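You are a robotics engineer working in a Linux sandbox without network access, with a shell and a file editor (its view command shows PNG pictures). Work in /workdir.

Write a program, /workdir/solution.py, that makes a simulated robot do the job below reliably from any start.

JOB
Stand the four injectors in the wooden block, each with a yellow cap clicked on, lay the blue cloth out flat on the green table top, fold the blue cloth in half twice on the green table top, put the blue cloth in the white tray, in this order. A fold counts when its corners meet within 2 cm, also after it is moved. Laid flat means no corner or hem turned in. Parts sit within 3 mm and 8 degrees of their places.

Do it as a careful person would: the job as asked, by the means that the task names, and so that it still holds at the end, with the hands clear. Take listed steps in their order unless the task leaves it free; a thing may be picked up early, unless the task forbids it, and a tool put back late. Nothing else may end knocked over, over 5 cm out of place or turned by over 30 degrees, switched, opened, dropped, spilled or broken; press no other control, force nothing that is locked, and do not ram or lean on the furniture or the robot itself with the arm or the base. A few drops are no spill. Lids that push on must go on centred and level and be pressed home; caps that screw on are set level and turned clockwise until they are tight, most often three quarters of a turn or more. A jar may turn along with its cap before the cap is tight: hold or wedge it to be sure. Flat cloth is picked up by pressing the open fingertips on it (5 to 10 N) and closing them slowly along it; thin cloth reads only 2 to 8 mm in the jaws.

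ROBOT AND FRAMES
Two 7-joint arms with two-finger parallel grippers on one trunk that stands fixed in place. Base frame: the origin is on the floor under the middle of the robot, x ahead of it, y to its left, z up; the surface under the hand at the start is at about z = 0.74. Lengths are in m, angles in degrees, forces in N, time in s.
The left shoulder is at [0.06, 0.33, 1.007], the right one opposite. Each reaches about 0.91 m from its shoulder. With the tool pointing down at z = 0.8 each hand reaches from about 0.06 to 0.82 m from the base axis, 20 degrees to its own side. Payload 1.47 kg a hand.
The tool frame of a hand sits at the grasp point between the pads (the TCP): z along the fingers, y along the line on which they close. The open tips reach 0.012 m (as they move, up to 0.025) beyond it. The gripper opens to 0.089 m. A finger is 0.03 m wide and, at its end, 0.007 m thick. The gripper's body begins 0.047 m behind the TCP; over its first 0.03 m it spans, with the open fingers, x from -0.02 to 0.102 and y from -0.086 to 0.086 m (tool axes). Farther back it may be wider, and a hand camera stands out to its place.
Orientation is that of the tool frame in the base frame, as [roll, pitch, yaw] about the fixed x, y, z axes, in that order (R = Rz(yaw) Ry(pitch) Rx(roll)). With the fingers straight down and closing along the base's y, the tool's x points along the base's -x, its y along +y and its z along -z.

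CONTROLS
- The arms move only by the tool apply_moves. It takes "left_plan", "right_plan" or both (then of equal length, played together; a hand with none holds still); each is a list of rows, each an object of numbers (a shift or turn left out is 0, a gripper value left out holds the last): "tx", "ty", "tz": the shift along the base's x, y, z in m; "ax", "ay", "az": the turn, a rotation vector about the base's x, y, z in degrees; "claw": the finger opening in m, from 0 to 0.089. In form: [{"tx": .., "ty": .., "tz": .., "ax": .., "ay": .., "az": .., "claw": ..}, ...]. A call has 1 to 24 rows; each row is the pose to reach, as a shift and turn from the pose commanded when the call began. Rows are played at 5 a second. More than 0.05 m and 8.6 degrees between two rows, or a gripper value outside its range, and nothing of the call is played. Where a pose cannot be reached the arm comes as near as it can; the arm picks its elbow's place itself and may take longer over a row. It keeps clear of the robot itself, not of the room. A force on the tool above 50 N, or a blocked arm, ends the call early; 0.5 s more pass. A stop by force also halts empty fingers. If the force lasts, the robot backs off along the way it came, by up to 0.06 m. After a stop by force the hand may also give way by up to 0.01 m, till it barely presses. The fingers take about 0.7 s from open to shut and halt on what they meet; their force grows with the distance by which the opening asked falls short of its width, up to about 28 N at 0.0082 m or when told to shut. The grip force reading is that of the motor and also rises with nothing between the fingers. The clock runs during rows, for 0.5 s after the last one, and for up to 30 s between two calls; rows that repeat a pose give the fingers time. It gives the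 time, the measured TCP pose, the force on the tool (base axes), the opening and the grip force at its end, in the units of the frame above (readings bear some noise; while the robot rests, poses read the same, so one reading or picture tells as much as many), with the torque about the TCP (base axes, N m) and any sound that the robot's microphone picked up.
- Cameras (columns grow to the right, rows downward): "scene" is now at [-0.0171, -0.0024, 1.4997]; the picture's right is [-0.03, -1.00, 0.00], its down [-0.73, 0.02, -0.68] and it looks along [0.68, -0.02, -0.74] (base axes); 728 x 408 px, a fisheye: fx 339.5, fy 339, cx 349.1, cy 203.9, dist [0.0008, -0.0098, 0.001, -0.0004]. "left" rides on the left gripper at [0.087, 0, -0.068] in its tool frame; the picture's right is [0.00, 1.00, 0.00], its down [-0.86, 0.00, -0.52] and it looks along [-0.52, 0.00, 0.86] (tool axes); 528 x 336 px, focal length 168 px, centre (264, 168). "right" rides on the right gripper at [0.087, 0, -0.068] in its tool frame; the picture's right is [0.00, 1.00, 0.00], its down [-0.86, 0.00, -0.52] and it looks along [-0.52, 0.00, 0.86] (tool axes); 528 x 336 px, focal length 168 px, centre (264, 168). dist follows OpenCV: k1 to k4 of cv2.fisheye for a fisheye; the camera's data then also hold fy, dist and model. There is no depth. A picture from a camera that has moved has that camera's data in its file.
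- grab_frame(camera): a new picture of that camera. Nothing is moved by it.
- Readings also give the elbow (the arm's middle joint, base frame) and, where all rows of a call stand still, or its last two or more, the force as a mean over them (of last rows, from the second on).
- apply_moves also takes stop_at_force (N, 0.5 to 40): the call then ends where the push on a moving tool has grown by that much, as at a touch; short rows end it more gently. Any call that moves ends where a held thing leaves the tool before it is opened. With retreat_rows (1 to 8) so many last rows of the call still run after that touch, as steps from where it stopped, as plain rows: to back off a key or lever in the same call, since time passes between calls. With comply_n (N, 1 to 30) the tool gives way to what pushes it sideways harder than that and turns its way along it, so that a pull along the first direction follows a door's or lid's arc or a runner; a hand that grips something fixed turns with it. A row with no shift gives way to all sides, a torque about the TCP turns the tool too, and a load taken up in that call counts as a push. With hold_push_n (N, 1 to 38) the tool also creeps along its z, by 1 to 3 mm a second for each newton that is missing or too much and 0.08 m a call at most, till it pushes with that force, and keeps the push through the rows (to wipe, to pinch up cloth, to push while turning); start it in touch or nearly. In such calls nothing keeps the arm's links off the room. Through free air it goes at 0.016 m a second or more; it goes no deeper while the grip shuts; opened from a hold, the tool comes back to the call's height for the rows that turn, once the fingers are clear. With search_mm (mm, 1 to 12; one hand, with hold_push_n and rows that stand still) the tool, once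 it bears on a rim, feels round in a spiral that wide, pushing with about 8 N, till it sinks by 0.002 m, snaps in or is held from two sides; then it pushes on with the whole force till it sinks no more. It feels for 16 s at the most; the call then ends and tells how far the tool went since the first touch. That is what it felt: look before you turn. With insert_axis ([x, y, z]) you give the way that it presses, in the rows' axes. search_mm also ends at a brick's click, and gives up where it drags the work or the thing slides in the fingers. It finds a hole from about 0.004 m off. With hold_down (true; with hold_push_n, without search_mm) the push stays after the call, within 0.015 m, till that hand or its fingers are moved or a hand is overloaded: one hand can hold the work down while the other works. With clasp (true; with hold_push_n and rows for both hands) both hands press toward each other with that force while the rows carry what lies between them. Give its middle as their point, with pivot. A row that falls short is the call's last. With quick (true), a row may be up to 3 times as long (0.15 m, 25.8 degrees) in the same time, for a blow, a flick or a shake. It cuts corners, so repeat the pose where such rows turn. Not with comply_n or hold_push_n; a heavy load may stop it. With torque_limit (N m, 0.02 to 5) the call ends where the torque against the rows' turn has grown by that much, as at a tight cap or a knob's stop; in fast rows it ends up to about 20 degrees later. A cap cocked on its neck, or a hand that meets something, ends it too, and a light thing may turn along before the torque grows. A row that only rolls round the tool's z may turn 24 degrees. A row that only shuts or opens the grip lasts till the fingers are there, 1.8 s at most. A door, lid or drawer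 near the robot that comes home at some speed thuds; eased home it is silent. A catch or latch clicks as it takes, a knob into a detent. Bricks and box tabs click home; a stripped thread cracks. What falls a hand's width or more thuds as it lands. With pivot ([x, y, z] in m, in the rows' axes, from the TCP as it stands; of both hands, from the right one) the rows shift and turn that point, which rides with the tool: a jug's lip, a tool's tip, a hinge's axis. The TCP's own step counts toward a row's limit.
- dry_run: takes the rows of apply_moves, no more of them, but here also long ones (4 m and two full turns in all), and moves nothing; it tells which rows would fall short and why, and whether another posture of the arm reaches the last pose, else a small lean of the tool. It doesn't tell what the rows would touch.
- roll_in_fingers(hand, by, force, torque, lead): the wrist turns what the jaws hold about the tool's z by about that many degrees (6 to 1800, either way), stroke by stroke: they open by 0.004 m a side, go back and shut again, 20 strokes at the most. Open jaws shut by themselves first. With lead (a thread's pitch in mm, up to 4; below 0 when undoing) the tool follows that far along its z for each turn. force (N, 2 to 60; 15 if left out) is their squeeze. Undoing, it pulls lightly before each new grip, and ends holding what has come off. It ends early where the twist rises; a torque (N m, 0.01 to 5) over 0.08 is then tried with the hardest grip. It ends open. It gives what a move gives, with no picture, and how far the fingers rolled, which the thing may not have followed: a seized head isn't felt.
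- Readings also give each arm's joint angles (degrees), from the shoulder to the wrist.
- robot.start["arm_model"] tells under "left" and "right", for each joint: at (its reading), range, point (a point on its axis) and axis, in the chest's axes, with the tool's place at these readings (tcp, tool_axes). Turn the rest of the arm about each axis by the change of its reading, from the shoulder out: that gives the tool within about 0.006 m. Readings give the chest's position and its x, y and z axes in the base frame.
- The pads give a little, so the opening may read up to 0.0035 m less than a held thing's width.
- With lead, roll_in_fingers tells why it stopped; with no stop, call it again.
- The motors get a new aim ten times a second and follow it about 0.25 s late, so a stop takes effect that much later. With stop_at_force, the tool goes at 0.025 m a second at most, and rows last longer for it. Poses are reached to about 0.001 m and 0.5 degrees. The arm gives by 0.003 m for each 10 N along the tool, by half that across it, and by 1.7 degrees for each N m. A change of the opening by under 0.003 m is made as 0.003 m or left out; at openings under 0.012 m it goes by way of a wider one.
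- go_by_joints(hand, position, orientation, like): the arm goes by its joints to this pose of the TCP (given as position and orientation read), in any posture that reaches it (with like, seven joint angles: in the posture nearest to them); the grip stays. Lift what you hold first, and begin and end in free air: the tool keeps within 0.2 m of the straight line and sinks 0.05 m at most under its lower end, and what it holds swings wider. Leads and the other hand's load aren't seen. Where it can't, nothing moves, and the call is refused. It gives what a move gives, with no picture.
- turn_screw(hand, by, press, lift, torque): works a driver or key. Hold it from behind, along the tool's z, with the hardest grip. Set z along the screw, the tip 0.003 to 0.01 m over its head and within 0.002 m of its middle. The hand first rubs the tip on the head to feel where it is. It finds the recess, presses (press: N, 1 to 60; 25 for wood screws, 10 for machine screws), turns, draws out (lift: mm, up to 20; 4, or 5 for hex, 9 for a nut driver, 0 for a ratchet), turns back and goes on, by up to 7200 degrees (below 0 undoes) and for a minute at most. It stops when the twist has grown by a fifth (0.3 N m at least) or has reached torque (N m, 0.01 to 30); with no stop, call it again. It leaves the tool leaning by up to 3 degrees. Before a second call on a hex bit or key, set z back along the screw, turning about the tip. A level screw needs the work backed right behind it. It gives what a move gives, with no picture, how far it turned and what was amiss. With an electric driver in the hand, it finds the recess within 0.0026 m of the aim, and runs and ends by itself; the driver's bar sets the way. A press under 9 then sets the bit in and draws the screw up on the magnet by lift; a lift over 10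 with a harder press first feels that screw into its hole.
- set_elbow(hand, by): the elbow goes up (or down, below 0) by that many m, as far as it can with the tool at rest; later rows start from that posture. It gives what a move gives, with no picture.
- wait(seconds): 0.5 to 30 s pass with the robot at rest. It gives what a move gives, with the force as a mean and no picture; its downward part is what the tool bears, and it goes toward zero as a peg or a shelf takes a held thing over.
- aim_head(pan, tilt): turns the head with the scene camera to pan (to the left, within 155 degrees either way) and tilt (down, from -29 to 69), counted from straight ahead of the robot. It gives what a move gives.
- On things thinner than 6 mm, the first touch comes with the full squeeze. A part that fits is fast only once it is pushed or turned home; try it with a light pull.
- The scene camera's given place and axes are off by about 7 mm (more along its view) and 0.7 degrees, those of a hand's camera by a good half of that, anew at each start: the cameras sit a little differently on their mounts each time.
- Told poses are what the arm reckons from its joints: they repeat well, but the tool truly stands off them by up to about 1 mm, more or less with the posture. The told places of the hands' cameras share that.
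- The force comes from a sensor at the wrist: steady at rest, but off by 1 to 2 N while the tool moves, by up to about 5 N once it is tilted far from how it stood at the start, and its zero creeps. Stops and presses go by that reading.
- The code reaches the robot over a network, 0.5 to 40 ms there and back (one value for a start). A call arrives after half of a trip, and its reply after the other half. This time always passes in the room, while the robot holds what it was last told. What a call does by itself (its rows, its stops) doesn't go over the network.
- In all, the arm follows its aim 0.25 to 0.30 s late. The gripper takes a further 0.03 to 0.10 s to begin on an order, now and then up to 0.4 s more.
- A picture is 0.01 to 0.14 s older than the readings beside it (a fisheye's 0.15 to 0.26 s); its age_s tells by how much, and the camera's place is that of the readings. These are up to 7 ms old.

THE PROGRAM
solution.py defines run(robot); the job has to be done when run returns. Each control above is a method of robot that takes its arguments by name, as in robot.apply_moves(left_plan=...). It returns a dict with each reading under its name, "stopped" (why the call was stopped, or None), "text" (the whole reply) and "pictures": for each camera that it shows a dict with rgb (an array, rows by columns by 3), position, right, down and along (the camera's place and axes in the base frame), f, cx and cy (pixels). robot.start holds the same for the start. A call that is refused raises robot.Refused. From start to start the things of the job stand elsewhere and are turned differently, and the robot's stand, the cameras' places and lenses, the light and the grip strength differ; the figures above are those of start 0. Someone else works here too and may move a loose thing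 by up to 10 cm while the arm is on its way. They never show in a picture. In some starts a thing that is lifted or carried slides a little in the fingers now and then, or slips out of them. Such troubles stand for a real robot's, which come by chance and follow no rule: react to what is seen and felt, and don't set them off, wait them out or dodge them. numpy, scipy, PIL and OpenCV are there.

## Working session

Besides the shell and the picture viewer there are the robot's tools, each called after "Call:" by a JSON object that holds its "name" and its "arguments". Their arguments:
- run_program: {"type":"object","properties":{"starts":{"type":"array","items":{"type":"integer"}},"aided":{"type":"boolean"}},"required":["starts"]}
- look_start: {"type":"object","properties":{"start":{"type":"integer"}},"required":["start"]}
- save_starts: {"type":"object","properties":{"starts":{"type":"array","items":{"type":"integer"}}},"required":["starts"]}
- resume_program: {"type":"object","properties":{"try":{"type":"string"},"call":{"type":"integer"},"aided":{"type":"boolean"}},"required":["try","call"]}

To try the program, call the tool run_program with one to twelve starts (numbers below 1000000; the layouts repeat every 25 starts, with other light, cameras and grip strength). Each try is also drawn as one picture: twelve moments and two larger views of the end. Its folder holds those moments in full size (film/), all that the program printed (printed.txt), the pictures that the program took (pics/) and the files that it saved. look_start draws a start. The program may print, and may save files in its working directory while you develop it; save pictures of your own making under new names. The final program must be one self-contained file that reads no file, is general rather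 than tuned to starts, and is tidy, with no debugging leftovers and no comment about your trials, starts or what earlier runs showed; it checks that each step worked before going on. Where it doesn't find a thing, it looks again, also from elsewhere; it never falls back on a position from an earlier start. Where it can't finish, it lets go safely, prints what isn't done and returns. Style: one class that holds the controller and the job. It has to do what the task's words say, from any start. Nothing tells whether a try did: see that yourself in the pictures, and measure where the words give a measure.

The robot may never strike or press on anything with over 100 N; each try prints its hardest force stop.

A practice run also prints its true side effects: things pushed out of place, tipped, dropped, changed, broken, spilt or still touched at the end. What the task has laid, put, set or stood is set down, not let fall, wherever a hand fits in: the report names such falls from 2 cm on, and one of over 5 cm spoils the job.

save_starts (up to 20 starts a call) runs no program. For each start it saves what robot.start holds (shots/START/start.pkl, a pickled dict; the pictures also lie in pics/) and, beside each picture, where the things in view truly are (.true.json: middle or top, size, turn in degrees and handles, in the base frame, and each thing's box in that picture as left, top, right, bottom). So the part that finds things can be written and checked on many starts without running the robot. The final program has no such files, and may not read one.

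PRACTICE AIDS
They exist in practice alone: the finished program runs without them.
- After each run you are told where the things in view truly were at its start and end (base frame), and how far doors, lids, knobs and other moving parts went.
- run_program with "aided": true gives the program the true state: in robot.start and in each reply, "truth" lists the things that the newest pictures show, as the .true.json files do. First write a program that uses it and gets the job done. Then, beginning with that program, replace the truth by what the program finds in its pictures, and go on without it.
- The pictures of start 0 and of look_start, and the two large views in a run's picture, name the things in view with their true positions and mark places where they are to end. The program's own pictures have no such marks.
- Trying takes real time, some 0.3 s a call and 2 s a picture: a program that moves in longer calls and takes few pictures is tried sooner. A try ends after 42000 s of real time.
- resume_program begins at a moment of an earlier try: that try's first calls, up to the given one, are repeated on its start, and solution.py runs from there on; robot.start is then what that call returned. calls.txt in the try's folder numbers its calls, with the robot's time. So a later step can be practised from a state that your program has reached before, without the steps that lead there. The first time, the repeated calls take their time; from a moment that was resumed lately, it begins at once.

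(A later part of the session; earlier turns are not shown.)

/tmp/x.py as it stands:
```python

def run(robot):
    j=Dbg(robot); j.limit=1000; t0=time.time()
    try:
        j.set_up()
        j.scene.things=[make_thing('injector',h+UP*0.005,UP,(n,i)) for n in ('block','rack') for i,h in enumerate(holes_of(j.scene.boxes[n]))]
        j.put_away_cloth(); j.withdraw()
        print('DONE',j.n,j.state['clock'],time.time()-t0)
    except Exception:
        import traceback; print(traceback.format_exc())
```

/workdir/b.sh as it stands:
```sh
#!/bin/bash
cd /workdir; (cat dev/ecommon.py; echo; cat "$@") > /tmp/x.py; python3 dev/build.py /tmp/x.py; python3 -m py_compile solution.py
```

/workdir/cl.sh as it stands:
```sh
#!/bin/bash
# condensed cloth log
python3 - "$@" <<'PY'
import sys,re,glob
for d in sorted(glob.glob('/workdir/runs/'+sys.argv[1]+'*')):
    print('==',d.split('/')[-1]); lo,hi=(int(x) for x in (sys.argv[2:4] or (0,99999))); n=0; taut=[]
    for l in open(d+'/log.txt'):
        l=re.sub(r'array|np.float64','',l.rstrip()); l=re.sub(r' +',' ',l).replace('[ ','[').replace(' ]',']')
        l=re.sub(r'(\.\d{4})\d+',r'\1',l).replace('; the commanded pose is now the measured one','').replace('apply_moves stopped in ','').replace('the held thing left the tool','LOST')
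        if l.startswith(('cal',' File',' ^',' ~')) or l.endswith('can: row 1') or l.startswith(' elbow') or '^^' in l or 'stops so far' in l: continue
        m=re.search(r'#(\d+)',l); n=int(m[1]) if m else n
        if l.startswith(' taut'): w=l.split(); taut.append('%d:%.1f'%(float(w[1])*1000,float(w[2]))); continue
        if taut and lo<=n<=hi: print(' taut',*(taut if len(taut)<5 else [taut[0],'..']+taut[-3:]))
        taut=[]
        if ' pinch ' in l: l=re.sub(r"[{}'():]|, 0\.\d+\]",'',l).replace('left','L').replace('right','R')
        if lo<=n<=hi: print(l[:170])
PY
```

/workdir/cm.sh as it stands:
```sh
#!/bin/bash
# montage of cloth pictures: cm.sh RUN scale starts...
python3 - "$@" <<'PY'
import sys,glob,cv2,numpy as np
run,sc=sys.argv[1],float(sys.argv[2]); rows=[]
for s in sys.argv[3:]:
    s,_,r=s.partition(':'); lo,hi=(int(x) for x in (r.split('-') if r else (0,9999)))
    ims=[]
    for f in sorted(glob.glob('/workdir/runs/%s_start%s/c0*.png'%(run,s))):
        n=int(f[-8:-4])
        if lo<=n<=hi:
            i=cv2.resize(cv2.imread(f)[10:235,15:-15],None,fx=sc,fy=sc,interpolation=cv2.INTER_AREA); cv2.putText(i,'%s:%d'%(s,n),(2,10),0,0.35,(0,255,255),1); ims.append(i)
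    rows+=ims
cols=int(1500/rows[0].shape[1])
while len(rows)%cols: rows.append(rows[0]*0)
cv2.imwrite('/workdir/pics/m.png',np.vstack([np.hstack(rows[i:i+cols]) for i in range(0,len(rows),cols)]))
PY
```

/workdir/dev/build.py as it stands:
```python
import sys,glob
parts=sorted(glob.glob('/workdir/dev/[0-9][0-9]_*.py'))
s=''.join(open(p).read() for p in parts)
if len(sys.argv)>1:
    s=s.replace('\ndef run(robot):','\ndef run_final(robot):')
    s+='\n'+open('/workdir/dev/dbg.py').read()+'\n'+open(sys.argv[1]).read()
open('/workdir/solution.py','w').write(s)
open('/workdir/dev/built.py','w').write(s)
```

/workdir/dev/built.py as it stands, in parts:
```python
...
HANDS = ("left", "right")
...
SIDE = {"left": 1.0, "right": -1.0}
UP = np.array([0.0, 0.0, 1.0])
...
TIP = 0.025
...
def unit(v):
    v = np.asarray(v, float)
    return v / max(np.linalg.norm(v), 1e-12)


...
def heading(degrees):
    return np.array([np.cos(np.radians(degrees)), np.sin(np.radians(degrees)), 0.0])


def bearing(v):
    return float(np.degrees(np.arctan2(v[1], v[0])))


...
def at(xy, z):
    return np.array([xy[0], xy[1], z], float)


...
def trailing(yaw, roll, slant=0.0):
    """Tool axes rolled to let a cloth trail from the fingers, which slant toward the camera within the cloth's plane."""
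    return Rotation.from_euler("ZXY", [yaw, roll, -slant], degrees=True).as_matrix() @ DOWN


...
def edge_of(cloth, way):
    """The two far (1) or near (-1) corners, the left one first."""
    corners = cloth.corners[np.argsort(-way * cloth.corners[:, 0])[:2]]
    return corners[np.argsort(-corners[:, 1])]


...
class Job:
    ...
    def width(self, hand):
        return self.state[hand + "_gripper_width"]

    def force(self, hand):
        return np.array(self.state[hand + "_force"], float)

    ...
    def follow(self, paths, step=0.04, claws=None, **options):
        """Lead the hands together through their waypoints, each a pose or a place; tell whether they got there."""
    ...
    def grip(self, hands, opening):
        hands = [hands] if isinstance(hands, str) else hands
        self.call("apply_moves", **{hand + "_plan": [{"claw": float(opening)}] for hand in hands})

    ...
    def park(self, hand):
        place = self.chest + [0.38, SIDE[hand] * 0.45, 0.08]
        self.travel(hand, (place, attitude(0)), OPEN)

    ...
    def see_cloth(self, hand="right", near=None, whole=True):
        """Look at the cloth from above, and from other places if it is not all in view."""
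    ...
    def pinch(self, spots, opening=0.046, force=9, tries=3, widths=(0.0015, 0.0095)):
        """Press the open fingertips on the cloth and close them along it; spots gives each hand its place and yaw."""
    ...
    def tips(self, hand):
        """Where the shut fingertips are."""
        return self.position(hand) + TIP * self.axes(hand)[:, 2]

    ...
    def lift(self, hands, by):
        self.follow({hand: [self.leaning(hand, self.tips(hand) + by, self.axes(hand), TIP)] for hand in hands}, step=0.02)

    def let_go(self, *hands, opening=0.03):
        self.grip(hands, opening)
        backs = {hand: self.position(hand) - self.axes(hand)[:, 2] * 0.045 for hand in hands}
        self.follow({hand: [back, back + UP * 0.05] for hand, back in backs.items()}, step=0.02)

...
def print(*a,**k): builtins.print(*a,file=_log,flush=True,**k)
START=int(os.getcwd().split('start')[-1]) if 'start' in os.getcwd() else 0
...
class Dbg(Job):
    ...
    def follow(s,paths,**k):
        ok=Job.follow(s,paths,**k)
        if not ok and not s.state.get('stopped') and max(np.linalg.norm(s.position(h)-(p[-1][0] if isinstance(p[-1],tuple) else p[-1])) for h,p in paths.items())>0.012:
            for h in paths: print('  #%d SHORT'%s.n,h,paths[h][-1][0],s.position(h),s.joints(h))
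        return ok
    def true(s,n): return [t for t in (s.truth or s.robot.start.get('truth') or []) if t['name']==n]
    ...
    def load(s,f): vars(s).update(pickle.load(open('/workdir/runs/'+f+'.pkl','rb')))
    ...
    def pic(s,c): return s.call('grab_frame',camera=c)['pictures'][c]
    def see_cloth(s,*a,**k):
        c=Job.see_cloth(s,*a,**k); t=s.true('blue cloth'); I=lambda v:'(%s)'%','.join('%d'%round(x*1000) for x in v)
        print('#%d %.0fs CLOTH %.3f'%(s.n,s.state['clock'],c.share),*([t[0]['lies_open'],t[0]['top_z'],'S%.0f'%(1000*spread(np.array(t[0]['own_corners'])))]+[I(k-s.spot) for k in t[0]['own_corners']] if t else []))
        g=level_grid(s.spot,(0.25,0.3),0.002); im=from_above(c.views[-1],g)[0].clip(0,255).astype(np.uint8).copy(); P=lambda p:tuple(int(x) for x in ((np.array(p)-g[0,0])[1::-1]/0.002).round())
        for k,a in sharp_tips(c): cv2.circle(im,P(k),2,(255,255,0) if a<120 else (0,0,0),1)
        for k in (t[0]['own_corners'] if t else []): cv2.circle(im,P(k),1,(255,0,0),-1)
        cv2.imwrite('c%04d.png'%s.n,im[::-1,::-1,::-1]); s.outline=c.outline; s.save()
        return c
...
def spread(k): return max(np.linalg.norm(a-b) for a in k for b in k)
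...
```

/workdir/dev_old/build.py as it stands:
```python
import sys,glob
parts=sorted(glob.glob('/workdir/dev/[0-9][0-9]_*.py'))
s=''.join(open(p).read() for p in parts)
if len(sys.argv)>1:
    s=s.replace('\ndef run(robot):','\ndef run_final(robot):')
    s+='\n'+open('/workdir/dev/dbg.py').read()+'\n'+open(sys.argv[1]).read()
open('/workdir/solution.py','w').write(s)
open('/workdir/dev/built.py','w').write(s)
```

```bash
cd /workdir && ./cl.sh 052_ | cut -c1-140 | tail -n +14; ./cl.sh 051_ | grep -E "^==|CLOTH 0.2[4-9]|CLOTH 0.3[01]" | cut -c1-120 | awk '/^==/{n=0;print;next} n<1{print;n++}'; ./cl.sh 070_ | grep -B1 -E "CLOTH 0.(2[5-9]|3[01])[0-9] 0.(2[4-9]|3) " | grep pinch | grep -v R | cut -c1-100
```

```text
 tips [-189 34 136] [-189 -75 135] S242
#41 425 lay (20,84,3) (-58,92,1) (-103,56,152) (-107,52,149) w 0.0036 0.0033
 tips [-126 35 134] [-125 -75 135] S196
#44 428 lay (23,91,3) (-61,91,1) (23,56,27) (19,52,24) w 0.0036 0.0033
 tips [0 34 10] [0 -74 11] S95
#48 432 free (34,82,4) (-56,90,1) (24,59,11) (26,55,7) w 0.0357 0.036
 tips [9 42 103] [8 -85 102] S90
#58 452s CLOTH 0.307 0.29 0.774 (34,82,4) (-56,90,1) (24,59,11) (26,55,7)
 #64 pinch L [0.015, 0.061, 38, 0.0036
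#65 471 four (33,77,16) (-57,91,1) (21,65,30) (18,63,21) w 0.0036 0.0885
 tips [15 61 7] [-110 -401 322] S92
#68 475 drag (275,197,59) (141,188,1) (267,183,73) (266,180,63) w 0.0036 0.0885
 tips [266 176 50] [-110 -401 322] S146
#71 478 drag (267,379,58) (196,207,18) (268,364,72) (268,360,63) w 0.0036 0.0885
 tips [269 356 50] [-110 -400 322] S190
#74 480 drag (208,421,21) (216,207,7) (215,408,34) (216,405,25) w 0.0036 0.0885
 tips [218 400 12] [-110 -400 322] S215
#80 489s CLOTH 0.307 0.28 0.808 (192,420,26) (216,207,7) (217,416,24) (216,411,17)
tray -98 -154 102 102
#81 end S215 lat -4 54 -26 -23 rad 59 -147 46 42 z 26 7 24 17 at 211 363
== 051_start150
#87 151s CLOTH 0.298 0.3 0.808 (166,70,1) (90,-110,1) (50,15,58) (91,117,4)
== 051_start151
#73 110s CLOTH 0.292 0.29 0.798 (24,-242,1) (-16,-352,1) (-152,-328,1) (-164,-234,1)
== 051_start152
#73 110s CLOTH 0.250 0.25 0.798 (75,-283,18) (20,-360,1) (-91,-352,1) (-49,-221,2)
== 051_start153
#251 572s CLOTH 0.273 0.27 0.756 (-75,-54,6) (-72,-53,11) (-72,-39,1) (-75,-51,2)
== 051_start154
#253 578s CLOTH 0.262 0.26 0.768 (-152,-73,3) (-153,-82,4) (-154,-79,6) (-151,-62,1)
== 051_start156
#75 119s CLOTH 0.303 0.29 0.795 (55,-316,5) (-4,-373,1) (-104,-338,1) (-163,-242,1)
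== 051_start157
#303 696s CLOTH 0.271 0.26 0.757 (-100,-84,1) (-107,-77,3) (-107,-74,4) (-105,-57,1)
== 051_start158
#89 156s CLOTH 0.316 0.32 0.792 (153,1,1) (22,-116,1) (-27,-3,1) (114,101,3)
== 051_start159
#329 775s CLOTH 0.265 0.26 0.77 (-52,-86,1) (-68,-61,1) (-73,-61,1) (-67,-43,1)
== 051_start161
#250 544s CLOTH 0.268 0.27 0.755 (-124,-59,3) (-121,-58,8) (-119,-47,1) (-120,-61,1)
== 051_start163
#870 1982s CLOTH 0.249 0.25 0.774 (-85,-63,4) (-120,-67,3) (-123,-64,3) (-104,-66,1)
== 051_start164
#73 110s CLOTH 0.253 0.25 0.799 (99,-292,20) (35,-377,1) (-64,-316,1) (-18,-226,16)
 #362 pinch L [-0.059, 0. , -1, 0.0103
 #643 pinch L [-0.057, 0.001, -1, 0.0037
 #249 pinch L [-0.06 , -0.004, 0, 0.0044
 #282 pinch L [0.023, 0.042, 6, 0.0065
 #286 pinch L [-0.058, 0.002, -1, 0.0039
 #236 pinch L [-0.057, -0.001, -1, 0.0043
 #842 pinch L [-0.06 , -0. , 0, 0.0036
 #390 pinch L [-0.058, -0.003, -1, 0.0032
 #907 pinch L [-0.06 , -0.001, -1, 0.0045
 #940 pinch L [0.032, 0.044, 0, 0.0072
 #241 pinch L [-0.059, -0.002, -1, 0.004
 #273 pinch L [-0.014, 0.041, 0, 0.0059
 #282 pinch L [-0.056, 0.001, -1, 0.0064
 #805 pinch L [-0.059, -0.002, -1, 0.0036
 #502 pinch L [-0.06 , -0.001, -1, 0.0032
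 #269 pinch L [-0.058, -0.003, -1, 0.0032
 #302 pinch L [-0.059, 0.041, 0, 0.006
 #225 pinch L [-0.058, -0.003, -1, 0.0099
 #504 pinch L [-0.06 , -0.001, 1, 0.0044
 #536 pinch L [0.03 , 0.042, 2, 0.0068
 #588 pinch L [-0.057, 0.001, -1, 0.005
 #457 pinch L [-0.058, 0.001, 0, 0.0035
 #489 pinch L [-0.012, 0.045, 0, 0.0062
```

```bash
cd /workdir && cat dev/ecommon.py | cut -c1-220; cat dev/e32.py | cut -c1-260 | head -30; cat p2.sh g.sh pw.sh | cut -c1-260
```

```text
FROM={126:('041',176),152:('051',241),157:('051',277),151:('051',409)}
def from_outline(o):
    c=Record(outline=o,middle=o.mean(0)); box=cv2.boxPoints(cv2.minAreaRect(o[:,:2].astype(np.float32)))
    c.frame=np.array(sorted((at(k,o[0,2]) for k in box),key=lambda k:bearing(k-c.middle))); sides=[unit(b-a) for a,b in zip(c.frame,np.roll(c.frame,-1,axis=0))]
    c.corners=np.array([o[np.argmax(o@(a-b))] for a,b in zip(np.roll(sides,1,axis=0),sides)]); return c
def run(robot):
    j=Dbg(robot); j.load('%s_start%d/st%d'%(FROM[START][0],START,FROM[START][1])); j.scene.views=[]; j.save=lambda:0
    N=int(os.getcwd().split('/')[-1].split('_')[0]); v=eval(open('/workdir/q.txt').read()).get(N,{}); print('>',v)
    j.v=v=dict(dict(anti=None,back=0.004,low=0.009,wide=0.024,under=0.012,skim=0.001,part=0.5,roll=48,still=0,path=[(-0.25, 0.146, 0), (-0.25, 0.133, 0), (-0.17, 0.101, 22), (-0.125, 0.071, 36), (-0.08, 0.027, 45), (-0.045, 0.012, 45), (0.01, 0.009, 45)]),**v)
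    try:
        cloth=from_outline(j.outline); j.pic('right'); K=np.array(j.true('blue cloth')[0]['own_corners']); o=np.argsort(-K[:,1]); order=sorted(o[:2],key=lambda i:-K[i,2])+sorted(o[2:],key=lambda i:K[i,2])
        I=lambda v:'(%s)'%','.join('%d'%round(x*1000) for x in v)
        def cl(tag,cam):
            j.pic(cam); t=j.true('blue cloth')[0]; K=np.array(t['own_corners'])[order]; R=(K-at(K[3],.74))
            print('>',tag,'S%.0f'%(spread(K)*1000),*map(I,R),I(K[3]-j.spot),j.width('left'),t['top_z'],t['lies_open'])
        j.cl=cl; j.park('right')
        j.second_fold(cloth); j.park('left'); c=j.see_cloth(); cl('fold','right'); j.park('right')
        j.put_in_tray(c); t=j.scene.boxes['tray']; c=j.see_cloth('left',t.top,(0,),0.25,False); o=(c.outline-t.top)@t.turn; print('> tray',*(np.r_[o.min(0)[:2],o.max(0)[:2]]*1000).round().astype(int)); cl('end','left')
    except Exception:
        import traceback; print('>',traceback.format_exc())
#!/bin/bash
cd /workdir; c=$1; sc=$2; shift; shift; for r in "$@"; do ./pw.sh $r $c $sc; cp pics/m.png /tmp/p_$r.png; done
python3 -c "
import cv2,sys,numpy as np; I=[cv2.imread('/tmp/p_%s.png'%r) for r in sys.argv[1:]]; W=max(i.shape[1] for i in I); cv2.imwrite('pics/m.png',np.vstack([np.pad(i,((0,0),(0,W-i.shape[1]),(0,0))) for i in I]))" "$@"
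#!/bin/bash
for r in "$@"; do for d in /workdir/runs/${r}_*; do echo "== ${d##*/}"; grep -E "^>|STOP|SHORT|Error|other arm" $d/log.txt | sed -E 's/ +/ /g; s/\[ /[/g; s/ \]/]/g; s/^> //' | cut -c1-200; done; done
#!/bin/bash
# pw.sh RUN camera scale lo hi : pictures of one camera
python3 - "$@" <<'PY'
exec(open('/workdir/dev/off.py').read())
d=glob.glob('/workdir/runs/'+sys.argv[1]+'*')[0]; ims=[]
for cam in sys.argv[2].split(','):
  cam,_,r=cam.partition('=')
  fs=sorted(glob.glob(d+'/pics/*_%s.png'%cam),key=lambda f:int(f.split('/')[-1].split('_')[0]))
  for f in eval('fs[%s]'%(r or ':')):
    i=cv2.imread(f)[...,::-1]; i=i[60:300,104:424] if i.shape[0]==336 else i[100:340,220:540]
    i=np.clip(i*(130/np.percentile(i,70)),0,255).astype(np.uint8).copy(); cv2.putText(i,f.split('/')[-1][:-4],(2,12),0,0.4,(255,255,0),1); ims.append(i)
sc=float(sys.argv[3]); tile(ims,min(len(ims),int(1500/320/sc)),sc)
PY
```

```bash
cd /workdir && for r in 042 043 044 045 046 047 048 049 050; do ./cl.sh ${r}_ | grep -E "^==|^\{| S[0-9]+ |pinch" | cut -c1-130 | head -9; done; grep -h '"""' dev/old15z.txt | cut -c1-170
```

```text
== 042_start126
#11 start S34 lat -9 -9 -6 24 rad 2 0 -1 0 z 2 8 1 1 at -107 -66
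#16 shut 0.044 S23 lat -3 -4 -3 11 rad 4 0 2 -6 z 8 18 1 1 at -97 -72
#23 open S33 lat -9 -9 -5 23 rad 2 0 -1 -1 z 3 10 1 1 at -102 -74
#28 shut 0.080 S32 lat -9 -8 -6 23 rad 2 0 0 -1 z 4 10 1 1 at -101 -74
#35 open S34 lat -10 -9 -5 24 rad 2 0 0 -2 z 2 9 1 1 at -99 -78
#40 shut 0.051 S22 lat -4 -5 -2 11 rad 5 3 2 -9 z 6 11 1 1 at -87 -86
#47 open S34 lat -8 -10 -4 22 rad 3 2 -1 -4 z 3 10 1 1 at -90 -89
#52 shut 0.024 S26 lat 4 -8 2 2 rad 4 2 2 -9 z 5 24 1 2 at -76 -96
== 043_start126
#7 start S34 lat -9 -9 -6 24 rad 2 0 -1 0 z 2 8 1 1 at -107 -66
 #13 pinch L [-0.086, -0.063, 30, 0.0051
#14 pinched S9 lat -1 -1 1 2 rad 2 -3 2 -2 z 31 34 26 26 at -96 -69
#16 hang S9 lat 0 -2 0 1 rad 2 -2 2 -2 z 274 277 269 269 at -9 -18
#19 touch S9 lat -1 -2 1 2 rad 3 -2 1 -2 z 204 208 200 200 at 273 352
#22 laid S10 lat 0 -2 1 1 rad 3 -3 2 -3 z 35 39 30 29 at 179 254
#25 free S21 lat 2 -10 -2 10 rad 2 1 -2 -1 z 14 19 11 13 at 181 239
== 044_start126
#44 end S44 lat -3 13 -16 5 rad -29 9 6 14 z 4 1 1 1 at -42 -91
== 045_start126
{}
 #13 pinch R [0.031, 0.001, 0, 0.0045, L [-0.08 , -0. , -180, 0.0045
> hang2 S33 x 2 0 -1 -1 y 15 8 -6 -17 z 8 5 4 11 0.0045 0.0045
> end S13 x -4 0 1 3 y 6 -1 -4 -2 z 1 1 2 8 0.0219 0.0216
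== 046_start126
{'opening': 0.062}
 #13 pinch R [0.032, -0. , 1, 0.0051, L [-0.079, -0.001, -179, 0.0048
> hang2 S39 x 4 1 -1 -4 y 22 4 -10 -16 z 8 4 5 14 0.0048 0.0051
> end S12 x -3 1 1 1 y 6 -2 -4 -1 z 1 1 5 9 0.0219 0.0225
== 047_start126
{'opening': 0.074}
 #13 pinch R [0.031, -0. , 1, 0.0051, L [-0.079, -0.002, -179, 0.0051
> hang2 S36 x 3 0 -3 0 y 16 8 -5 -19 z 8 5 5 11 0.0051 0.0051
> end S11 x -3 2 -1 1 y 6 -2 -3 -1 z 1 1 2 8 0.0225 0.0219
== 048_start126
{'force': 6}
 #13 pinch R [0.033, 0. , 1, 0.0045, L [-0.079, -0.001, -179, 0.0048
> hang2 S32 x 2 0 -1 -1 y 15 8 -6 -17 z 8 5 5 13 0.0048 0.0045
> end S11 x -3 1 1 1 y 6 -1 -4 -1 z 1 1 3 8 0.0219 0.0216
== 049_start126
{'under': 0.01, 'mode': 'pin', 'depth': 0.022, 'w0': 0.04, 'roll': -8, 'force': 9, 'slant': 16, 'along': 0}
#11 before S13 lat 3 4 -8 1 rad 2 0 -2 0 z 2 8 1 1 at -103 -74
#16 pressed S13 lat 3 4 -8 1 rad 2 0 -2 0 z 2 8 1 1 at -103 -74
#18 shut S14 lat 5 -1 -6 2 rad 3 -8 1 3 z 4 9 1 1 at -101 -72
#20 up S14 lat 5 -1 -6 2 rad 3 -8 1 3 z 4 9 1 1 at -101 -73
#22 side S24 lat 6 -3 -6 3 rad 6 -16 3 7 z 4 8 1 1 at 129 57
#25 over S22 lat 6 -6 -3 3 rad 3 -13 4 6 z 7 14 5 5 at 156 236
#28 in S21 lat 6 -6 -3 3 rad 3 -12 4 5 z 6 14 5 5 at 157 271
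== 050_start126
{'under': 0.01, 'mode': 'skim', 'depth': 0.022, 'w0': 0.04, 'roll': -8, 'force': 9, 'slant': 16, 'along': 0}
#11 before S13 lat 3 4 -8 1 rad 2 0 -2 0 z 2 8 1 1 at -103 -74
#24 end S10 lat 3 1 -5 1 rad 2 -2 0 1 z 7 13 5 5 at 164 258
        """The yaw and pitch of the hands, leaning apart, on the left (1) or right (-1) end of the doubled cloth."""
        """The poses of the hands on the corners of an end that points in a direction, their fingers bowed toward it."""
        """How hard it is for the two arms to take these poses, and to keep clear of each other."""
        """The effort to take up the doubled cloth by an end, which end (1 for the left one), and the left hand's lean."""
        """Lift the cloth by the middles of two sides, and draw it on doubled over the table's edge, with the crease ahead."""
        """Let the doubled cloth hang from one end, lay out its lower half, and bring the held end back on to the free one."""
        """Take the folded cloth by its four corners, draw it over the tray's rim and lay it in."""
```

```bash
cd /workdir && ./cm.sh 070 0.5 179:250-820 183:296-790
```

```text
(no output)
```

View /workdir/pics/m.png

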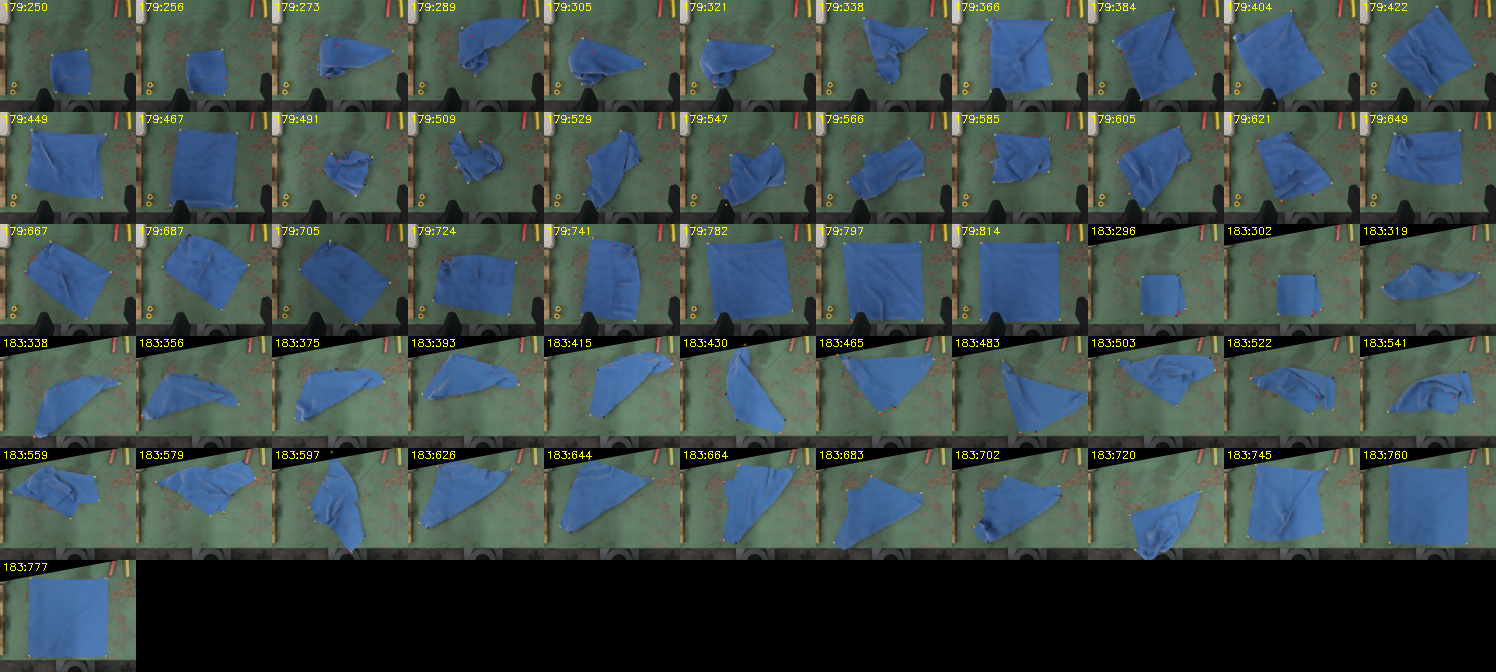

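```bash
cd /workdir && ./cl.sh 070_start179 338 500 | cut -c1-150; ./cl.sh 070_ | grep -c LOST; for s in 175 177 178 179 181 182 183 184 186 187 188 189; do echo -n "$s:$(./cl.sh 070_start$s | grep -c LOST) "; done
```

```text
== 070_start179
#338 808s CLOTH 0.339 0.34 0.792 S269 (-51,31,12) (157,51,1) (121,-175,2) (51,10,1)
 flat 0.0958 [125. 43. 75. 159.] (3.5, -9)
 #345 pinch L [0.134, 0.059, 41, 0.0033, R [0.103, -0.144, 299, 0.004
 taut 97:0.0 100:0.6 102:2.5
#366 864s CLOTH 0.677 0.66 0.763 S357 (-139,56,1) (160,105,1) (159,-133,2) (-110,-129,1)
 flat 0.0509 [54. 26. 25. 43.] (2.0, 93)
 #374 drag ('l', ([142., 120.]), ([54., 141., 2.]), ([1., -0., 7.])) ('r', ([-96., -114.]), ([-50., -140., 2.]), ([-1., 2., 8.]))
#384 911s CLOTH 0.700 0.68 0.778 S354 (-148,4,1) (84,145,1) (197,-77,1) (-65,-164,1)
 flat 0.0367 [91. 93. 88. 96.] (3.6, -71)
 #393 drag ('l', ([-36., 92.]), ([-64., 141., 2.]), ([1., -2., 8.])) ('r', ([50., -93.]), ([66., -138., -0.]), ([-2., 5., 8.]))
#404 959s CLOTH 0.744 0.72 0.77 S365 (-140,23,1) (91,202,2) (191,-5,1) (-57,-132,1)
 flat 0.0504 [101. 160. 105. 87.] (2.3, 121)
 #410 drag ('l', ([-61., 115.]), ([65., 64., 1.]), ([-1., 2., 7.])) ('r', ([69., -15.]), ([-64., -66., 1.]), ([2., 0., 7.]))
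#422 1004s CLOTH 0.710 0.69 0.768 S342 (-36,132,1) (182,-54,1) (-27,-195,1) (-157,-10,1)
 flat 0.0488 [132. 127. 146. 161.] (1.9, 43)
 #429 pinch L [0.006, 0.143, 87, 0.0033, R [0.179, -0.034, 352, 0.0033
 taut 117:0.0 120:1.1
#449 1059s CLOTH 0.734 0.71 0.766 S367 (105,150,1) (117,-152,1) (-112,-142,1) (-64,167,1)
 flat 0.0517 [46. 14. 12. 94.] (2.1, 171)
 #455 drag ('l', ([-61., 89.]), ([86., 84., 1.]), ([-2., 1., 7.])) ('r', ([127., -101.]), ([-104., -107., 2.]), ([2., -1., 8.]))
#467 1107s CLOTH 0.777 0.75 0.756 S378 (148,-79,1) (-157,-108,1) (-146,134,1) (162,95,1)
 flat 0.0454 [29. 22. 61. 24.] (1.1, 83)
 #474 pinch L [-0.123, 0.111, -47, 0.0026, R [0.141, 0.08 , 37, 0.0017
 #478 STOP row 3 (right hand): LOST
#491 1163s CLOTH 0.227 0.23 0.786 S130 (70,30,4) (-50,22,1) (34,6,13) (69,-27,17)
 flat 0.1384 [102. 108. 151. 178.] (9.9, -113)
 #499 drag ('l', ([49., 31.]), ([143., 65., 3.]), ([-2., -1., 8.])) ('r', ([-83., -67.]), ([-139., -65., 1.]), ([4., 0., 7.]))
2
175:0 177:0 178:0 179:1 181:0 182:0 183:0 184:1 186:0 187:0 188:0 189:0 
```

```bash
cd /workdir
cat > dev/e37.py <<'E'
def run(robot):
    j=Dbg(robot); c=np.array([0.42,-0.15,0.95])
    def P(h,gap,roll,dz=0,dx=0):
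        A=trailing(0,roll); return (c+[dx,SIDE[h]*gap/2,dz]-TIP*A[:,2],A)
    j.grip(HANDS,0)
    j.follow({'right':[P('right',.3,30)]}); j.follow({'left':[P('left',.3,-30)]})
    for rl,rr,dz,dx in ((-25,25,0,0),(-35,35,0,0),(-45,45,0,0),(-55,15,0,0),(-55,5,0.02,0),(-55,25,0.0,0),(-35,35,0,0.04),(-25,25,0,0.04)):
        j.follow({'left':[P('left',.12,rl)],'right':[P('right',.12,rr,dz,dx)]})
        o=j.robot.dry_run(**{h+'_plan':[{'ty':-SIDE[h]*0.0025*(k+1)} for k in range(24)] for h in HANDS})
        print('>',rl,rr,dz,dx,o['text'][:330].replace('\n',' '))
E
./b.sh dev/e37.py
```

```text
(no output)
```

Call:
{"name": "run_program", "arguments": {"starts": [1], "aided": true}}

```text
start 1: the program ran to its end; ended at 17 s after 20 calls; force stops 0; side effects: none; picture: runs/071_start1/film.png
truly, at the start (base frame, m): tested injector middle [0.57, 0.344, 0.802], turned -90.0 degrees; tested injector middle [0.57, 0.298, 0.802], turned -90.0 degrees; tested injector middle [0.57, 0.252, 0.802], turned -90.0 degrees; tested injector middle [0.57, 0.206, 0.802], turned -90.0 degrees; yellow dust cap middle [0.528, 0.278, 0.759], turned -95.0 degrees; yellow dust cap middle [0.524, 0.373, 0.759], turned 161.0 degrees; yellow dust cap middle [0.529, 0.33, 0.759], turned 143.0 degrees; yellow dust cap middle [0.407, 0.355, 0.759], turned 63.0 degrees; blue cloth middle [0.413, -0.366, 0.757], its own corners [[0.519, -0.292, 0.741], [0.479, -0.402, 0.741], [0.343, -0.378, 0.741], [0.331, -0.284, 0.741]], 29% lying open; green table top top [0.67, 0.09, 0.74], turned -90.0 degrees; cloth tray top [0.74, 0.275, 0.744], turned -90.0 degrees; carrying block middle [0.472, 0.275, 0.777], turned -90.0 degrees; injector board middle [0.48,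 0.275, 0.77], turned -90.0 degrees; red peg middle [0.685, -0.255, 0.746], turned -4.0 degrees; orange t-shirt middle [0.463, 0.555, 0.783], its own corners (two of the hem, then the upper outer ends) [[0.344, 0.555, 0.749], [0.502, 0.571, 0.745], [0.364, 0.44, 0.756], [0.385, 0.636, 0.749]], the middle of its top edge [0.591, 0.484, 0.746], 14% lying open; yellow peg middle [0.685, -0.305, 0.746], turned 5.0 degrees
truly, at the end (base frame, m): tested injector middle [0.57, 0.344, 0.802], turned -90.0 degrees; tested injector middle [0.57, 0.298, 0.802], turned -90.0 degrees; tested injector middle [0.57, 0.252, 0.802], turned -90.0 degrees; tested injector middle [0.57, 0.206, 0.802], turned -90.0 degrees; yellow dust cap middle [0.528, 0.278, 0.759], turned -95.0 degrees; yellow dust cap middle [0.524, 0.373, 0.759], turned 161.0 degrees; yellow dust cap middle [0.529, 0.33, 0.759], turned 143.0 degrees; yellow dust cap middle [0.407, 0.355, 0.759], turned 63.0 degrees; blue cloth middle [0.413, -0.366, 0.757], its own corners [[0.519, -0.292, 0.741], [0.479, -0.402, 0.741], [0.343, -0.378, 0.741], [0.331, -0.284, 0.741]], 29% lying open; green table top top [0.67, 0.09, 0.74], turned -90.0 degrees; cloth tray top [0.74, 0.275, 0.744], turned -90.0 degrees; carrying block middle [0.472, 0.275, 0.777], turned -90.0 degrees; injector board middle [0.48, 0.275, 0.77], turned -90.0 degrees; red peg middle [0.685, -0.255, 0.746], turned -4.0 degrees; yellow peg middle [0.685, -0.305, 0.746], turned 5.0 degrees; white tray middle [0.74, 0.275, 0.751], turned -90.0 degrees
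```

```bash
cd /workdir && cat runs/071_start1/log.txt | cut -c1-350
```

```text
  #4 TEXT left hand out of reach, approached as far as the arm can: row 11 (row 11: joint 7 at its end (1 is at the shoulder); short by 0.009 m and 6.0 degrees)
  #4 SHORT left [0.42   0.0125 0.9717] [0.4459 0.1545 1.0015] [ 137.5 -107.2  -44.1  131.7  -87.8  122.2 -175.4]
  #5 TEXT left hand out of reach, approached as far as the arm can: row 1 (row 1: joint 7 at its end (1 is at the shoulder); short by 0.017 m and 7.0 degrees)
  #5 SHORT left [ 0.42   -0.0794  0.9727] [0.4459 0.1558 1.0022] [ 137.4 -106.9  -44.1  131.7  -87.6  122.2 -175.3]
  #5 SHORT right [ 0.42   -0.2206  0.9727] [ 0.4196 -0.306   0.9719] [ 37.9 -26.6 -45.8 138.2  12.1  63.8  -9.8]
> -25 25 0 0 every row is in reach
  #6 TEXT left hand out of reach, approached as far as the arm can: row 1 (row 1: joint 7 at its end (1 is at the shoulder); short by 0.017 m and 7.0 degrees)
  #6 SHORT left [ 0.42   -0.0757  0.9705] [0.446  0.1557 1.0023] [ 137.4 -106.9  -44.1  131.6  -87.6  122.2 -175.3]
  #6 SHORT right [ 0.42   -0.2243  0.9705] [ 0.4195 -0.3     0.9717] [ 38.1 -26.8 -45.4 138.6  12.8  63.3  -9.5]
> -35 35 0 0 every row is in reach
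  #7 TEXT left hand out of reach, approached as far as the arm can: row 1 (row 1: joint 7 at its end (1 is at the shoulder); short by 0.017 m and 7.0 degrees)
  #7 SHORT left [ 0.42   -0.0723  0.9677] [0.4459 0.1558 1.0023] [ 137.4 -106.9  -44.1  131.6  -87.6  122.2 -175.3]
  #7 SHORT right [ 0.42   -0.2277  0.9677] [ 0.4199 -0.2945  0.9717] [ 38.7 -26.6 -45.7 138.8  14.   63.   -9.9]
> -45 45 0 0 every row is in reach
  #8 TEXT left hand out of reach, approached as far as the arm can: row 1 (row 1: joint 7 at its end (1 is at the shoulder); short by 0.015 m and 7.0 degrees)
  #8 SHORT left [ 0.42   -0.0695  0.9643] [0.4459 0.1557 1.0023] [ 137.4 -106.9  -44.1  131.6  -87.6  122.2 -175.3]
  #8 SHORT right [ 0.42   -0.2165  0.9741] [ 0.4201 -0.2891  0.9712] [ 38.6 -26.6 -44.3 139.2  13.5  62.3  -8.5]
> -55 15 0 0 every row is in reach
  #9 TEXT left hand out of reach, approached as far as the arm can: row 1 (row 1: joint 7 at its end (1 is at the shoulder); short by 0.015 m and 7.0 degrees)
  #9 SHORT left [ 0.42   -0.0695  0.9643] [0.446  0.1558 1.0023] [ 137.4 -106.9  -44.1  131.6  -87.6  122.2 -175.3]
  #9 SHORT right [ 0.42   -0.2122  0.9949] [ 0.4199 -0.2844  0.973 ] [ 38.1 -26.8 -42.2 139.2  12.2  62.   -6.5]
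> -55 5 0.02 0 every row is in reach
  #10 TEXT left hand out of reach, approached as far as the arm can: row 1 (row 1: joint 7 at its end (1 is at the shoulder); short by 0.015 m and 7.0 degrees)
  #10 SHORT left [ 0.42   -0.0695  0.9643] [0.4459 0.1558 1.0023] [ 137.4 -106.9  -44.1  131.6  -87.6  122.2 -175.3]
  #10 SHORT right [ 0.42   -0.2206  0.9727] [ 0.4194 -0.2801  0.9726] [ 38.3 -26.8 -41.8 139.5  12.4  61.7  -6.1]
> -55 25 0.0 0 every row is in reach
  #11 TEXT left hand out of reach, approached as far as the arm can: row 1 (row 1: joint 7 at its end (1 is at the shoulder); short by 0.017 m and 7.0 degrees)
  #11 SHORT left [ 0.42   -0.0757  0.9705] [0.4459 0.1557 1.0023] [ 137.4 -106.9  -44.1  131.6  -87.6  122.2 -175.3]
  #11 SHORT right [ 0.46   -0.2243  0.9705] [ 0.4231 -0.2753  0.9735] [ 38.9 -26.  -41.6 139.   13.1  61.3  -6. ]
> -35 35 0 0.04 every row is in reach
  #12 TEXT left hand out of reach, approached as far as the arm can: row 1 (row 1: joint 7 at its end (1 is at the shoulder); short by 0.017 m and 7.0 degrees)
  #12 SHORT left [ 0.42   -0.0794  0.9727] [0.446  0.1557 1.0023] [ 137.4 -106.9  -44.1  131.6  -87.6  122.2 -175.3]
  #12 SHORT right [ 0.46   -0.2206  0.9727] [ 0.4249 -0.2721  0.9729] [ 39.3 -25.5 -41.5 138.8  13.5  61.   -5.8]
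> -25 25 0 0.04 every row is in reach
```

```bash
cd /workdir && sed -i "s/j.follow({'right':\[P('right',.3,30)\]}); j.follow({'left':\[P('left',.3,-30)\]})/j.swing('right',*P('right',.4,30,0.1)); j.swing('left',*P('left',.8,-10,0.1))/; s/0.42,-0.15,0.95/0.42,-0.1,0.95/" dev/e37.py && ./b.sh dev/e37.py
```

```text
(no output)
```

Call:
{"name": "run_program", "arguments": {"starts": [1], "aided": true}}

```text
start 1: the program ran to its end; ended at 22 s after 19 calls; force stops 0; side effects: none; picture: runs/072_start1/film.png
truly, at the start (base frame, m): tested injector middle [0.57, 0.344, 0.802], turned -90.0 degrees; tested injector middle [0.57, 0.298, 0.802], turned -90.0 degrees; tested injector middle [0.57, 0.252, 0.802], turned -90.0 degrees; tested injector middle [0.57, 0.206, 0.802], turned -90.0 degrees; yellow dust cap middle [0.528, 0.278, 0.759], turned -95.0 degrees; yellow dust cap middle [0.524, 0.373, 0.759], turned 161.0 degrees; yellow dust cap middle [0.529, 0.33, 0.759], turned 143.0 degrees; yellow dust cap middle [0.407, 0.355, 0.759], turned 63.0 degrees; blue cloth middle [0.413, -0.366, 0.757], its own corners [[0.519, -0.292, 0.741], [0.479, -0.402, 0.741], [0.343, -0.378, 0.741], [0.331, -0.284, 0.741]], 29% lying open; green table top top [0.67, 0.09, 0.74], turned -90.0 degrees; cloth tray top [0.74, 0.275, 0.744], turned -90.0 degrees; carrying block middle [0.472, 0.275, 0.777], turned -90.0 degrees; injector board middle [0.48, 0.275, 0.77], turned -90.0 degrees; red peg middle [0.685, -0.255, 0.746], turned -4.0 degrees; orange t-shirt middle [0.463, 0.555, 0.783], its own corners (two of the hem, then the upper outer ends) [[0.344, 0.555, 0.749], [0.502, 0.571, 0.745], [0.364, 0.44, 0.756], [0.385, 0.636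, 0.749]], the middle of its top edge [0.591, 0.484, 0.746], 14% lying open; yellow peg middle [0.685, -0.305, 0.746], turned 5.0 degrees
truly, at the end (base frame, m): tested injector middle [0.57, 0.344, 0.802], turned -90.0 degrees; tested injector middle [0.57, 0.298, 0.802], turned -90.0 degrees; tested injector middle [0.57, 0.252, 0.802], turned -90.0 degrees; tested injector middle [0.57, 0.206, 0.802], turned -90.0 degrees; yellow dust cap middle [0.528, 0.278, 0.759], turned -95.0 degrees; yellow dust cap middle [0.524, 0.373, 0.759], turned 161.0 degrees; yellow dust cap middle [0.529, 0.33, 0.759], turned 143.0 degrees; yellow dust cap middle [0.407, 0.355, 0.759], turned 63.0 degrees; blue cloth middle [0.413, -0.366, 0.757], its own corners [[0.519, -0.292, 0.741], [0.479, -0.402, 0.741], [0.343, -0.378, 0.741], [0.331, -0.284, 0.741]], 29% lying open; green table top top [0.67, 0.09, 0.74], turned -90.0 degrees; cloth tray top [0.74, 0.275, 0.744], turned -90.0 degrees; red peg middle [0.685, -0.255, 0.746], turned -4.0 degrees; yellow peg middle [0.685, -0.305, 0.746], turned 5.0 degrees; carrying block middle [0.472, 0.275, 0.777], turned -90.0 degrees; injector board middle [0.48, 0.275, 0.77], turned -90.0 degrees; peg tin middle [0.795, -0.275, 0.755], turned 0.0 degrees
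```

```bash
cd /workdir && cat runs/072_start1/log.txt | cut -c1-220 | head -12
```

```text
> -25 25 0 0 every row is in reach
> -35 35 0 0 every row is in reach
> -45 45 0 0 every row is in reach
> -55 15 0 0 every row is in reach
> -55 5 0.02 0 every row is in reach
> -55 25 0.0 0 every row is in reach
> -35 35 0 0.04 every row is in reach
> -25 25 0 0.04 every row is in reach
```

```bash
cd /workdir && cat > dev/e38.py <<'E'
FROM={126:('041',158)}
def from_outline(o):
    c=Record(outline=o,middle=o.mean(0)); box=cv2.boxPoints(cv2.minAreaRect(o[:,:2].astype(np.float32)))
    c.frame=np.array(sorted((at(k,o[0,2]) for k in box),key=lambda k:bearing(k-c.middle))); sides=[unit(b-a) for a,b in zip(c.frame,np.roll(c.frame,-1,axis=0))]
    c.corners=np.array([o[np.argmax(o@(a-b))] for a,b in zip(np.roll(sides,1,axis=0),sides)]); return c
def book(self,cloth,v,cl):
    left, right = (edge_of(cloth, 1) + edge_of(cloth, -1)) / 2
    middle, along = (left + right) / 2, unit(left - right)
    R=dict(zip(HANDS,v['R']))
    assert self.pinch({hand: (middle + SIDE[hand] * along * R[hand], bearing(SIDE[hand] * along), (v['pitch'],)) for hand in HANDS})
    def pose(tip,yaw,roll,slant=0):
        A=trailing(yaw,roll,slant); return (tip-TIP*A[:,2],A)
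    self.lift(HANDS, UP * 0.08)
    hinge=self.spot+[-0.12,-0.2,0.165]
    self.follow({h:[pose(hinge+[0.05,SIDE[h]*R[h]+0.1,0],SIDE[h]*90,0,-v['pitch']),pose(hinge+[0,SIDE[h]*R[h],0],SIDE[h]*90,0,-v['pitch'])] for h in HANDS},step=0.025)
    cl('hang')
    def turned(h,p): return pose(hinge+heading(SIDE[h]*90*(1-p))*(R[h]-v['gap']/2*p)+[0,SIDE[h]*v['gap']/2*p,0],SIDE[h]*90*(1-p),-SIDE[h]*v['roll']*min(1,p*1.3),-v['pitch'])
    self.follow({h:[turned(h,p) for p in np.linspace(0,0.5,7)[1:]] for h in HANDS},step=0.025); cl('half')
    self.follow({h:[turned(h,p) for p in np.linspace(0.5,1,7)[1:]] for h in HANDS},step=0.025); cl('shut')
    print('>',self.tips('left')-self.tips('right'),self.force('left'))
    def both(y,z,tilt): 
        mid=at(hinge,self.scene.table)+[0,y,z]; d=np.array([0,np.cos(np.radians(tilt)),-np.sin(np.radians(tilt))])*v['gap']/2
        return {h:pose(mid+SIDE[h]*d+[R[h]-v['gap']/2,0,0],0,-tilt-SIDE[h]*v['roll'],-v['pitch']) for h in HANDS}
    S=[both(*p) for p in v['path']]
    self.follow({h:[s[h] for s in S[:3]] for h in HANDS},step=0.025); cl('touch')
    self.follow({h:[s[h] for s in S[3:]] for h in HANDS},step=0.025); cl('laid')
    end=self.tips('left')
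    self.let_go('left',opening=v['open']); self.park('left'); cl('left off')
    self.follow({'right':[pose(end+v['last'][0],0,v['last'][1],-v['pitch'])]},step=0.01); cl('on')
    self.let_go('right',opening=0.022); cl('end')
def run(robot):
    j=Dbg(robot); j.load('%s_start%d/st%d'%(FROM[START][0],START,FROM[START][1])); j.scene.views=[]; j.save=lambda:0
    N=int(os.getcwd().split('/')[-1].split('_')[0]); v=eval(open('/workdir/q.txt').read()).get(N,{}); print('>',v)
    v=dict(dict(R=(0.08,0.08),pitch=0,gap=0.026,roll=35,open=0.016,last=([0,0,0.004],-22),path=[(0,0.146,0),(0,0.133,0),(0.08,0.101,8),(0.125,0.071,15),(0.17,0.032,15),(0.205,0.017,15),(0.26,0.014,15)]),**v)
    try:
        cloth=from_outline(j.outline); j.pic('right'); K=np.array(j.true('blue cloth')[0]['own_corners']); o=np.argsort(-K[:,1]); order=sorted(o[:2],key=lambda i:K[i,0])+sorted(o[2:],key=lambda i:-K[i,0])
        I=lambda v:'(%s)'%','.join('%d'%round(x*1000) for x in v)
        def cl(tag,cam='scene'):
            j.pic('right'); j.pic(cam); t=j.true('blue cloth')[0]; K=np.array(t['own_corners'])[order]
            print('>',tag,'S%.0f'%(spread(K)*1000),*map(I,K-j.spot),j.width('left'),j.width('right'),t['top_z'],t['lies_open'])
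        book(j,cloth,v,cl); j.see_cloth()
    except Exception:
        import traceback; print('>',traceback.format_exc())
E
echo '{}' > q.txt; ./b.sh dev/e38.py; ls runs/041_start126/st15*
```

```text
runs/041_start126/st158.pkl
```

Call:
{"name": "resume_program", "arguments": {"try": "041_start126", "call": 158, "aided": true}}

```text
start 126: the program ran to its end; ended at 393 s after 45 calls; force stops 0; side effects: none; picture: runs/073_start126/film.png
truly, at the start (base frame, m): tested injector middle [0.57, 0.344, 0.802], turned -90.0 degrees; tested injector middle [0.57, 0.298, 0.802], turned -90.0 degrees; tested injector middle [0.57, 0.252, 0.802], turned -90.0 degrees; tested injector middle [0.57, 0.206, 0.802], turned -90.0 degrees; yellow dust cap middle [0.528, 0.278, 0.759], turned -95.0 degrees; yellow dust cap middle [0.524, 0.373, 0.759], turned 161.0 degrees; yellow dust cap middle [0.529, 0.33, 0.759], turned 143.0 degrees; yellow dust cap middle [0.407, 0.355, 0.759], turned 63.0 degrees; blue cloth middle [0.413, -0.366, 0.757], its own corners [[0.519, -0.292, 0.741], [0.479, -0.402, 0.741], [0.343, -0.378, 0.741], [0.331, -0.284, 0.741]], 29% lying open; green table top top [0.67, 0.09, 0.74], turned -90.0 degrees; cloth tray top [0.74, 0.275, 0.744], turned -90.0 degrees; carrying block middle [0.472, 0.275, 0.777], turned -90.0 degrees; injector board middle [0.48, 0.275, 0.77], turned -90.0 degrees; red peg middle [0.685, -0.255, 0.746], turned -4.0 degrees; yellow peg middle [0.685, -0.305, 0.746], turned 5.0 degrees
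truly, at the end (base frame, m): tested injector middle [0.57, 0.344, 0.802], turned -90.0 degrees; tested injector middle [0.57, 0.298, 0.802], turned -90.0 degrees; tested injector middle [0.57, 0.252, 0.802], turned -90.0 degrees; tested injector middle [0.57, 0.206, 0.802], turned -90.0 degrees; yellow dust cap middle [0.528, 0.278, 0.759], turned -95.0 degrees; yellow dust cap middle [0.524, 0.373, 0.759], turned 161.0 degrees; yellow dust cap middle [0.529, 0.33, 0.759], turned 143.0 degrees; yellow dust cap middle [0.407, 0.355, 0.759], turned 63.0 degrees; blue cloth middle [0.442, -0.044, 0.746], its own corners [[0.533, -0.106, 0.745], [0.439, -0.11, 0.75], [0.518, -0.113, 0.741], [0.516, -0.117, 0.741]], 26% lying open; green table top top [0.67, 0.09, 0.74], turned -90.0 degrees; cloth tray top [0.74, 0.275, 0.744], turned -90.0 degrees; orange t-shirt middle [0.463, 0.555, 0.783], its own corners (two of the hem, then the upper outer ends) [[0.344, 0.555, 0.749], [0.502, 0.571, 0.745], [0.364, 0.44, 0.756], [0.385, 0.636, 0.749]], the middle of its top edge [0.591, 0.484, 0.746], 14% lying open; laundry tray middle [0.47, 0.547, 0.762], turned -90.0 degrees; carrying block middle [0.472, 0.275, 0.777], turned -90.0 degrees; red peg middle [0.685, -0.255, 0.746], turned -4.0 degrees; injector board middle [0.48, 0.275, 0.77], turned -90.0 degrees
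```

```bash
cd /workdir; ./g.sh 073; ./p2.sh scene,right 0.58 073
```

```text
== 073_start126
{}
hang S302 (-148,-57,21) (-130,-52,16) (-121,-354,19) (-147,-338,20) 0.0021 0.0024 0.92 0.08
half S192 (-57,-109,14) (-39,-113,12) (-12,-296,21) (-39,-293,15) 0.0021 0.0024 0.919 0.14
shut S73 (-12,-145,18) (3,-172,20) (26,-196,31) (-1,-217,16) 0.0021 0.0024 0.918 0.1
[-0. 0.026 -0.0005] [2.7 1.4 1.2]
touch S80 (-7,-142,3) (-3,-160,1) (27,-195,4) (-17,-219,23) 0.0021 0.0024 0.859 0.17
laid S69 (27,-63,1) (25,-67,1) (28,-59,35) (-35,-81,25) 0.0024 0.0024 0.776 0.25
left off S68 (27,-63,1) (25,-67,1) (29,-59,35) (-34,-81,25) 0.0888 0.0024 0.776 0.26
on S92 (27,-63,1) (25,-67,1) (42,-56,5) (-50,-63,9) 0.0888 0.0024 0.775 0.26
end S94 (27,-63,1) (25,-67,1) (42,-56,5) (-52,-60,10) 0.0888 0.0225 0.776 0.26
```

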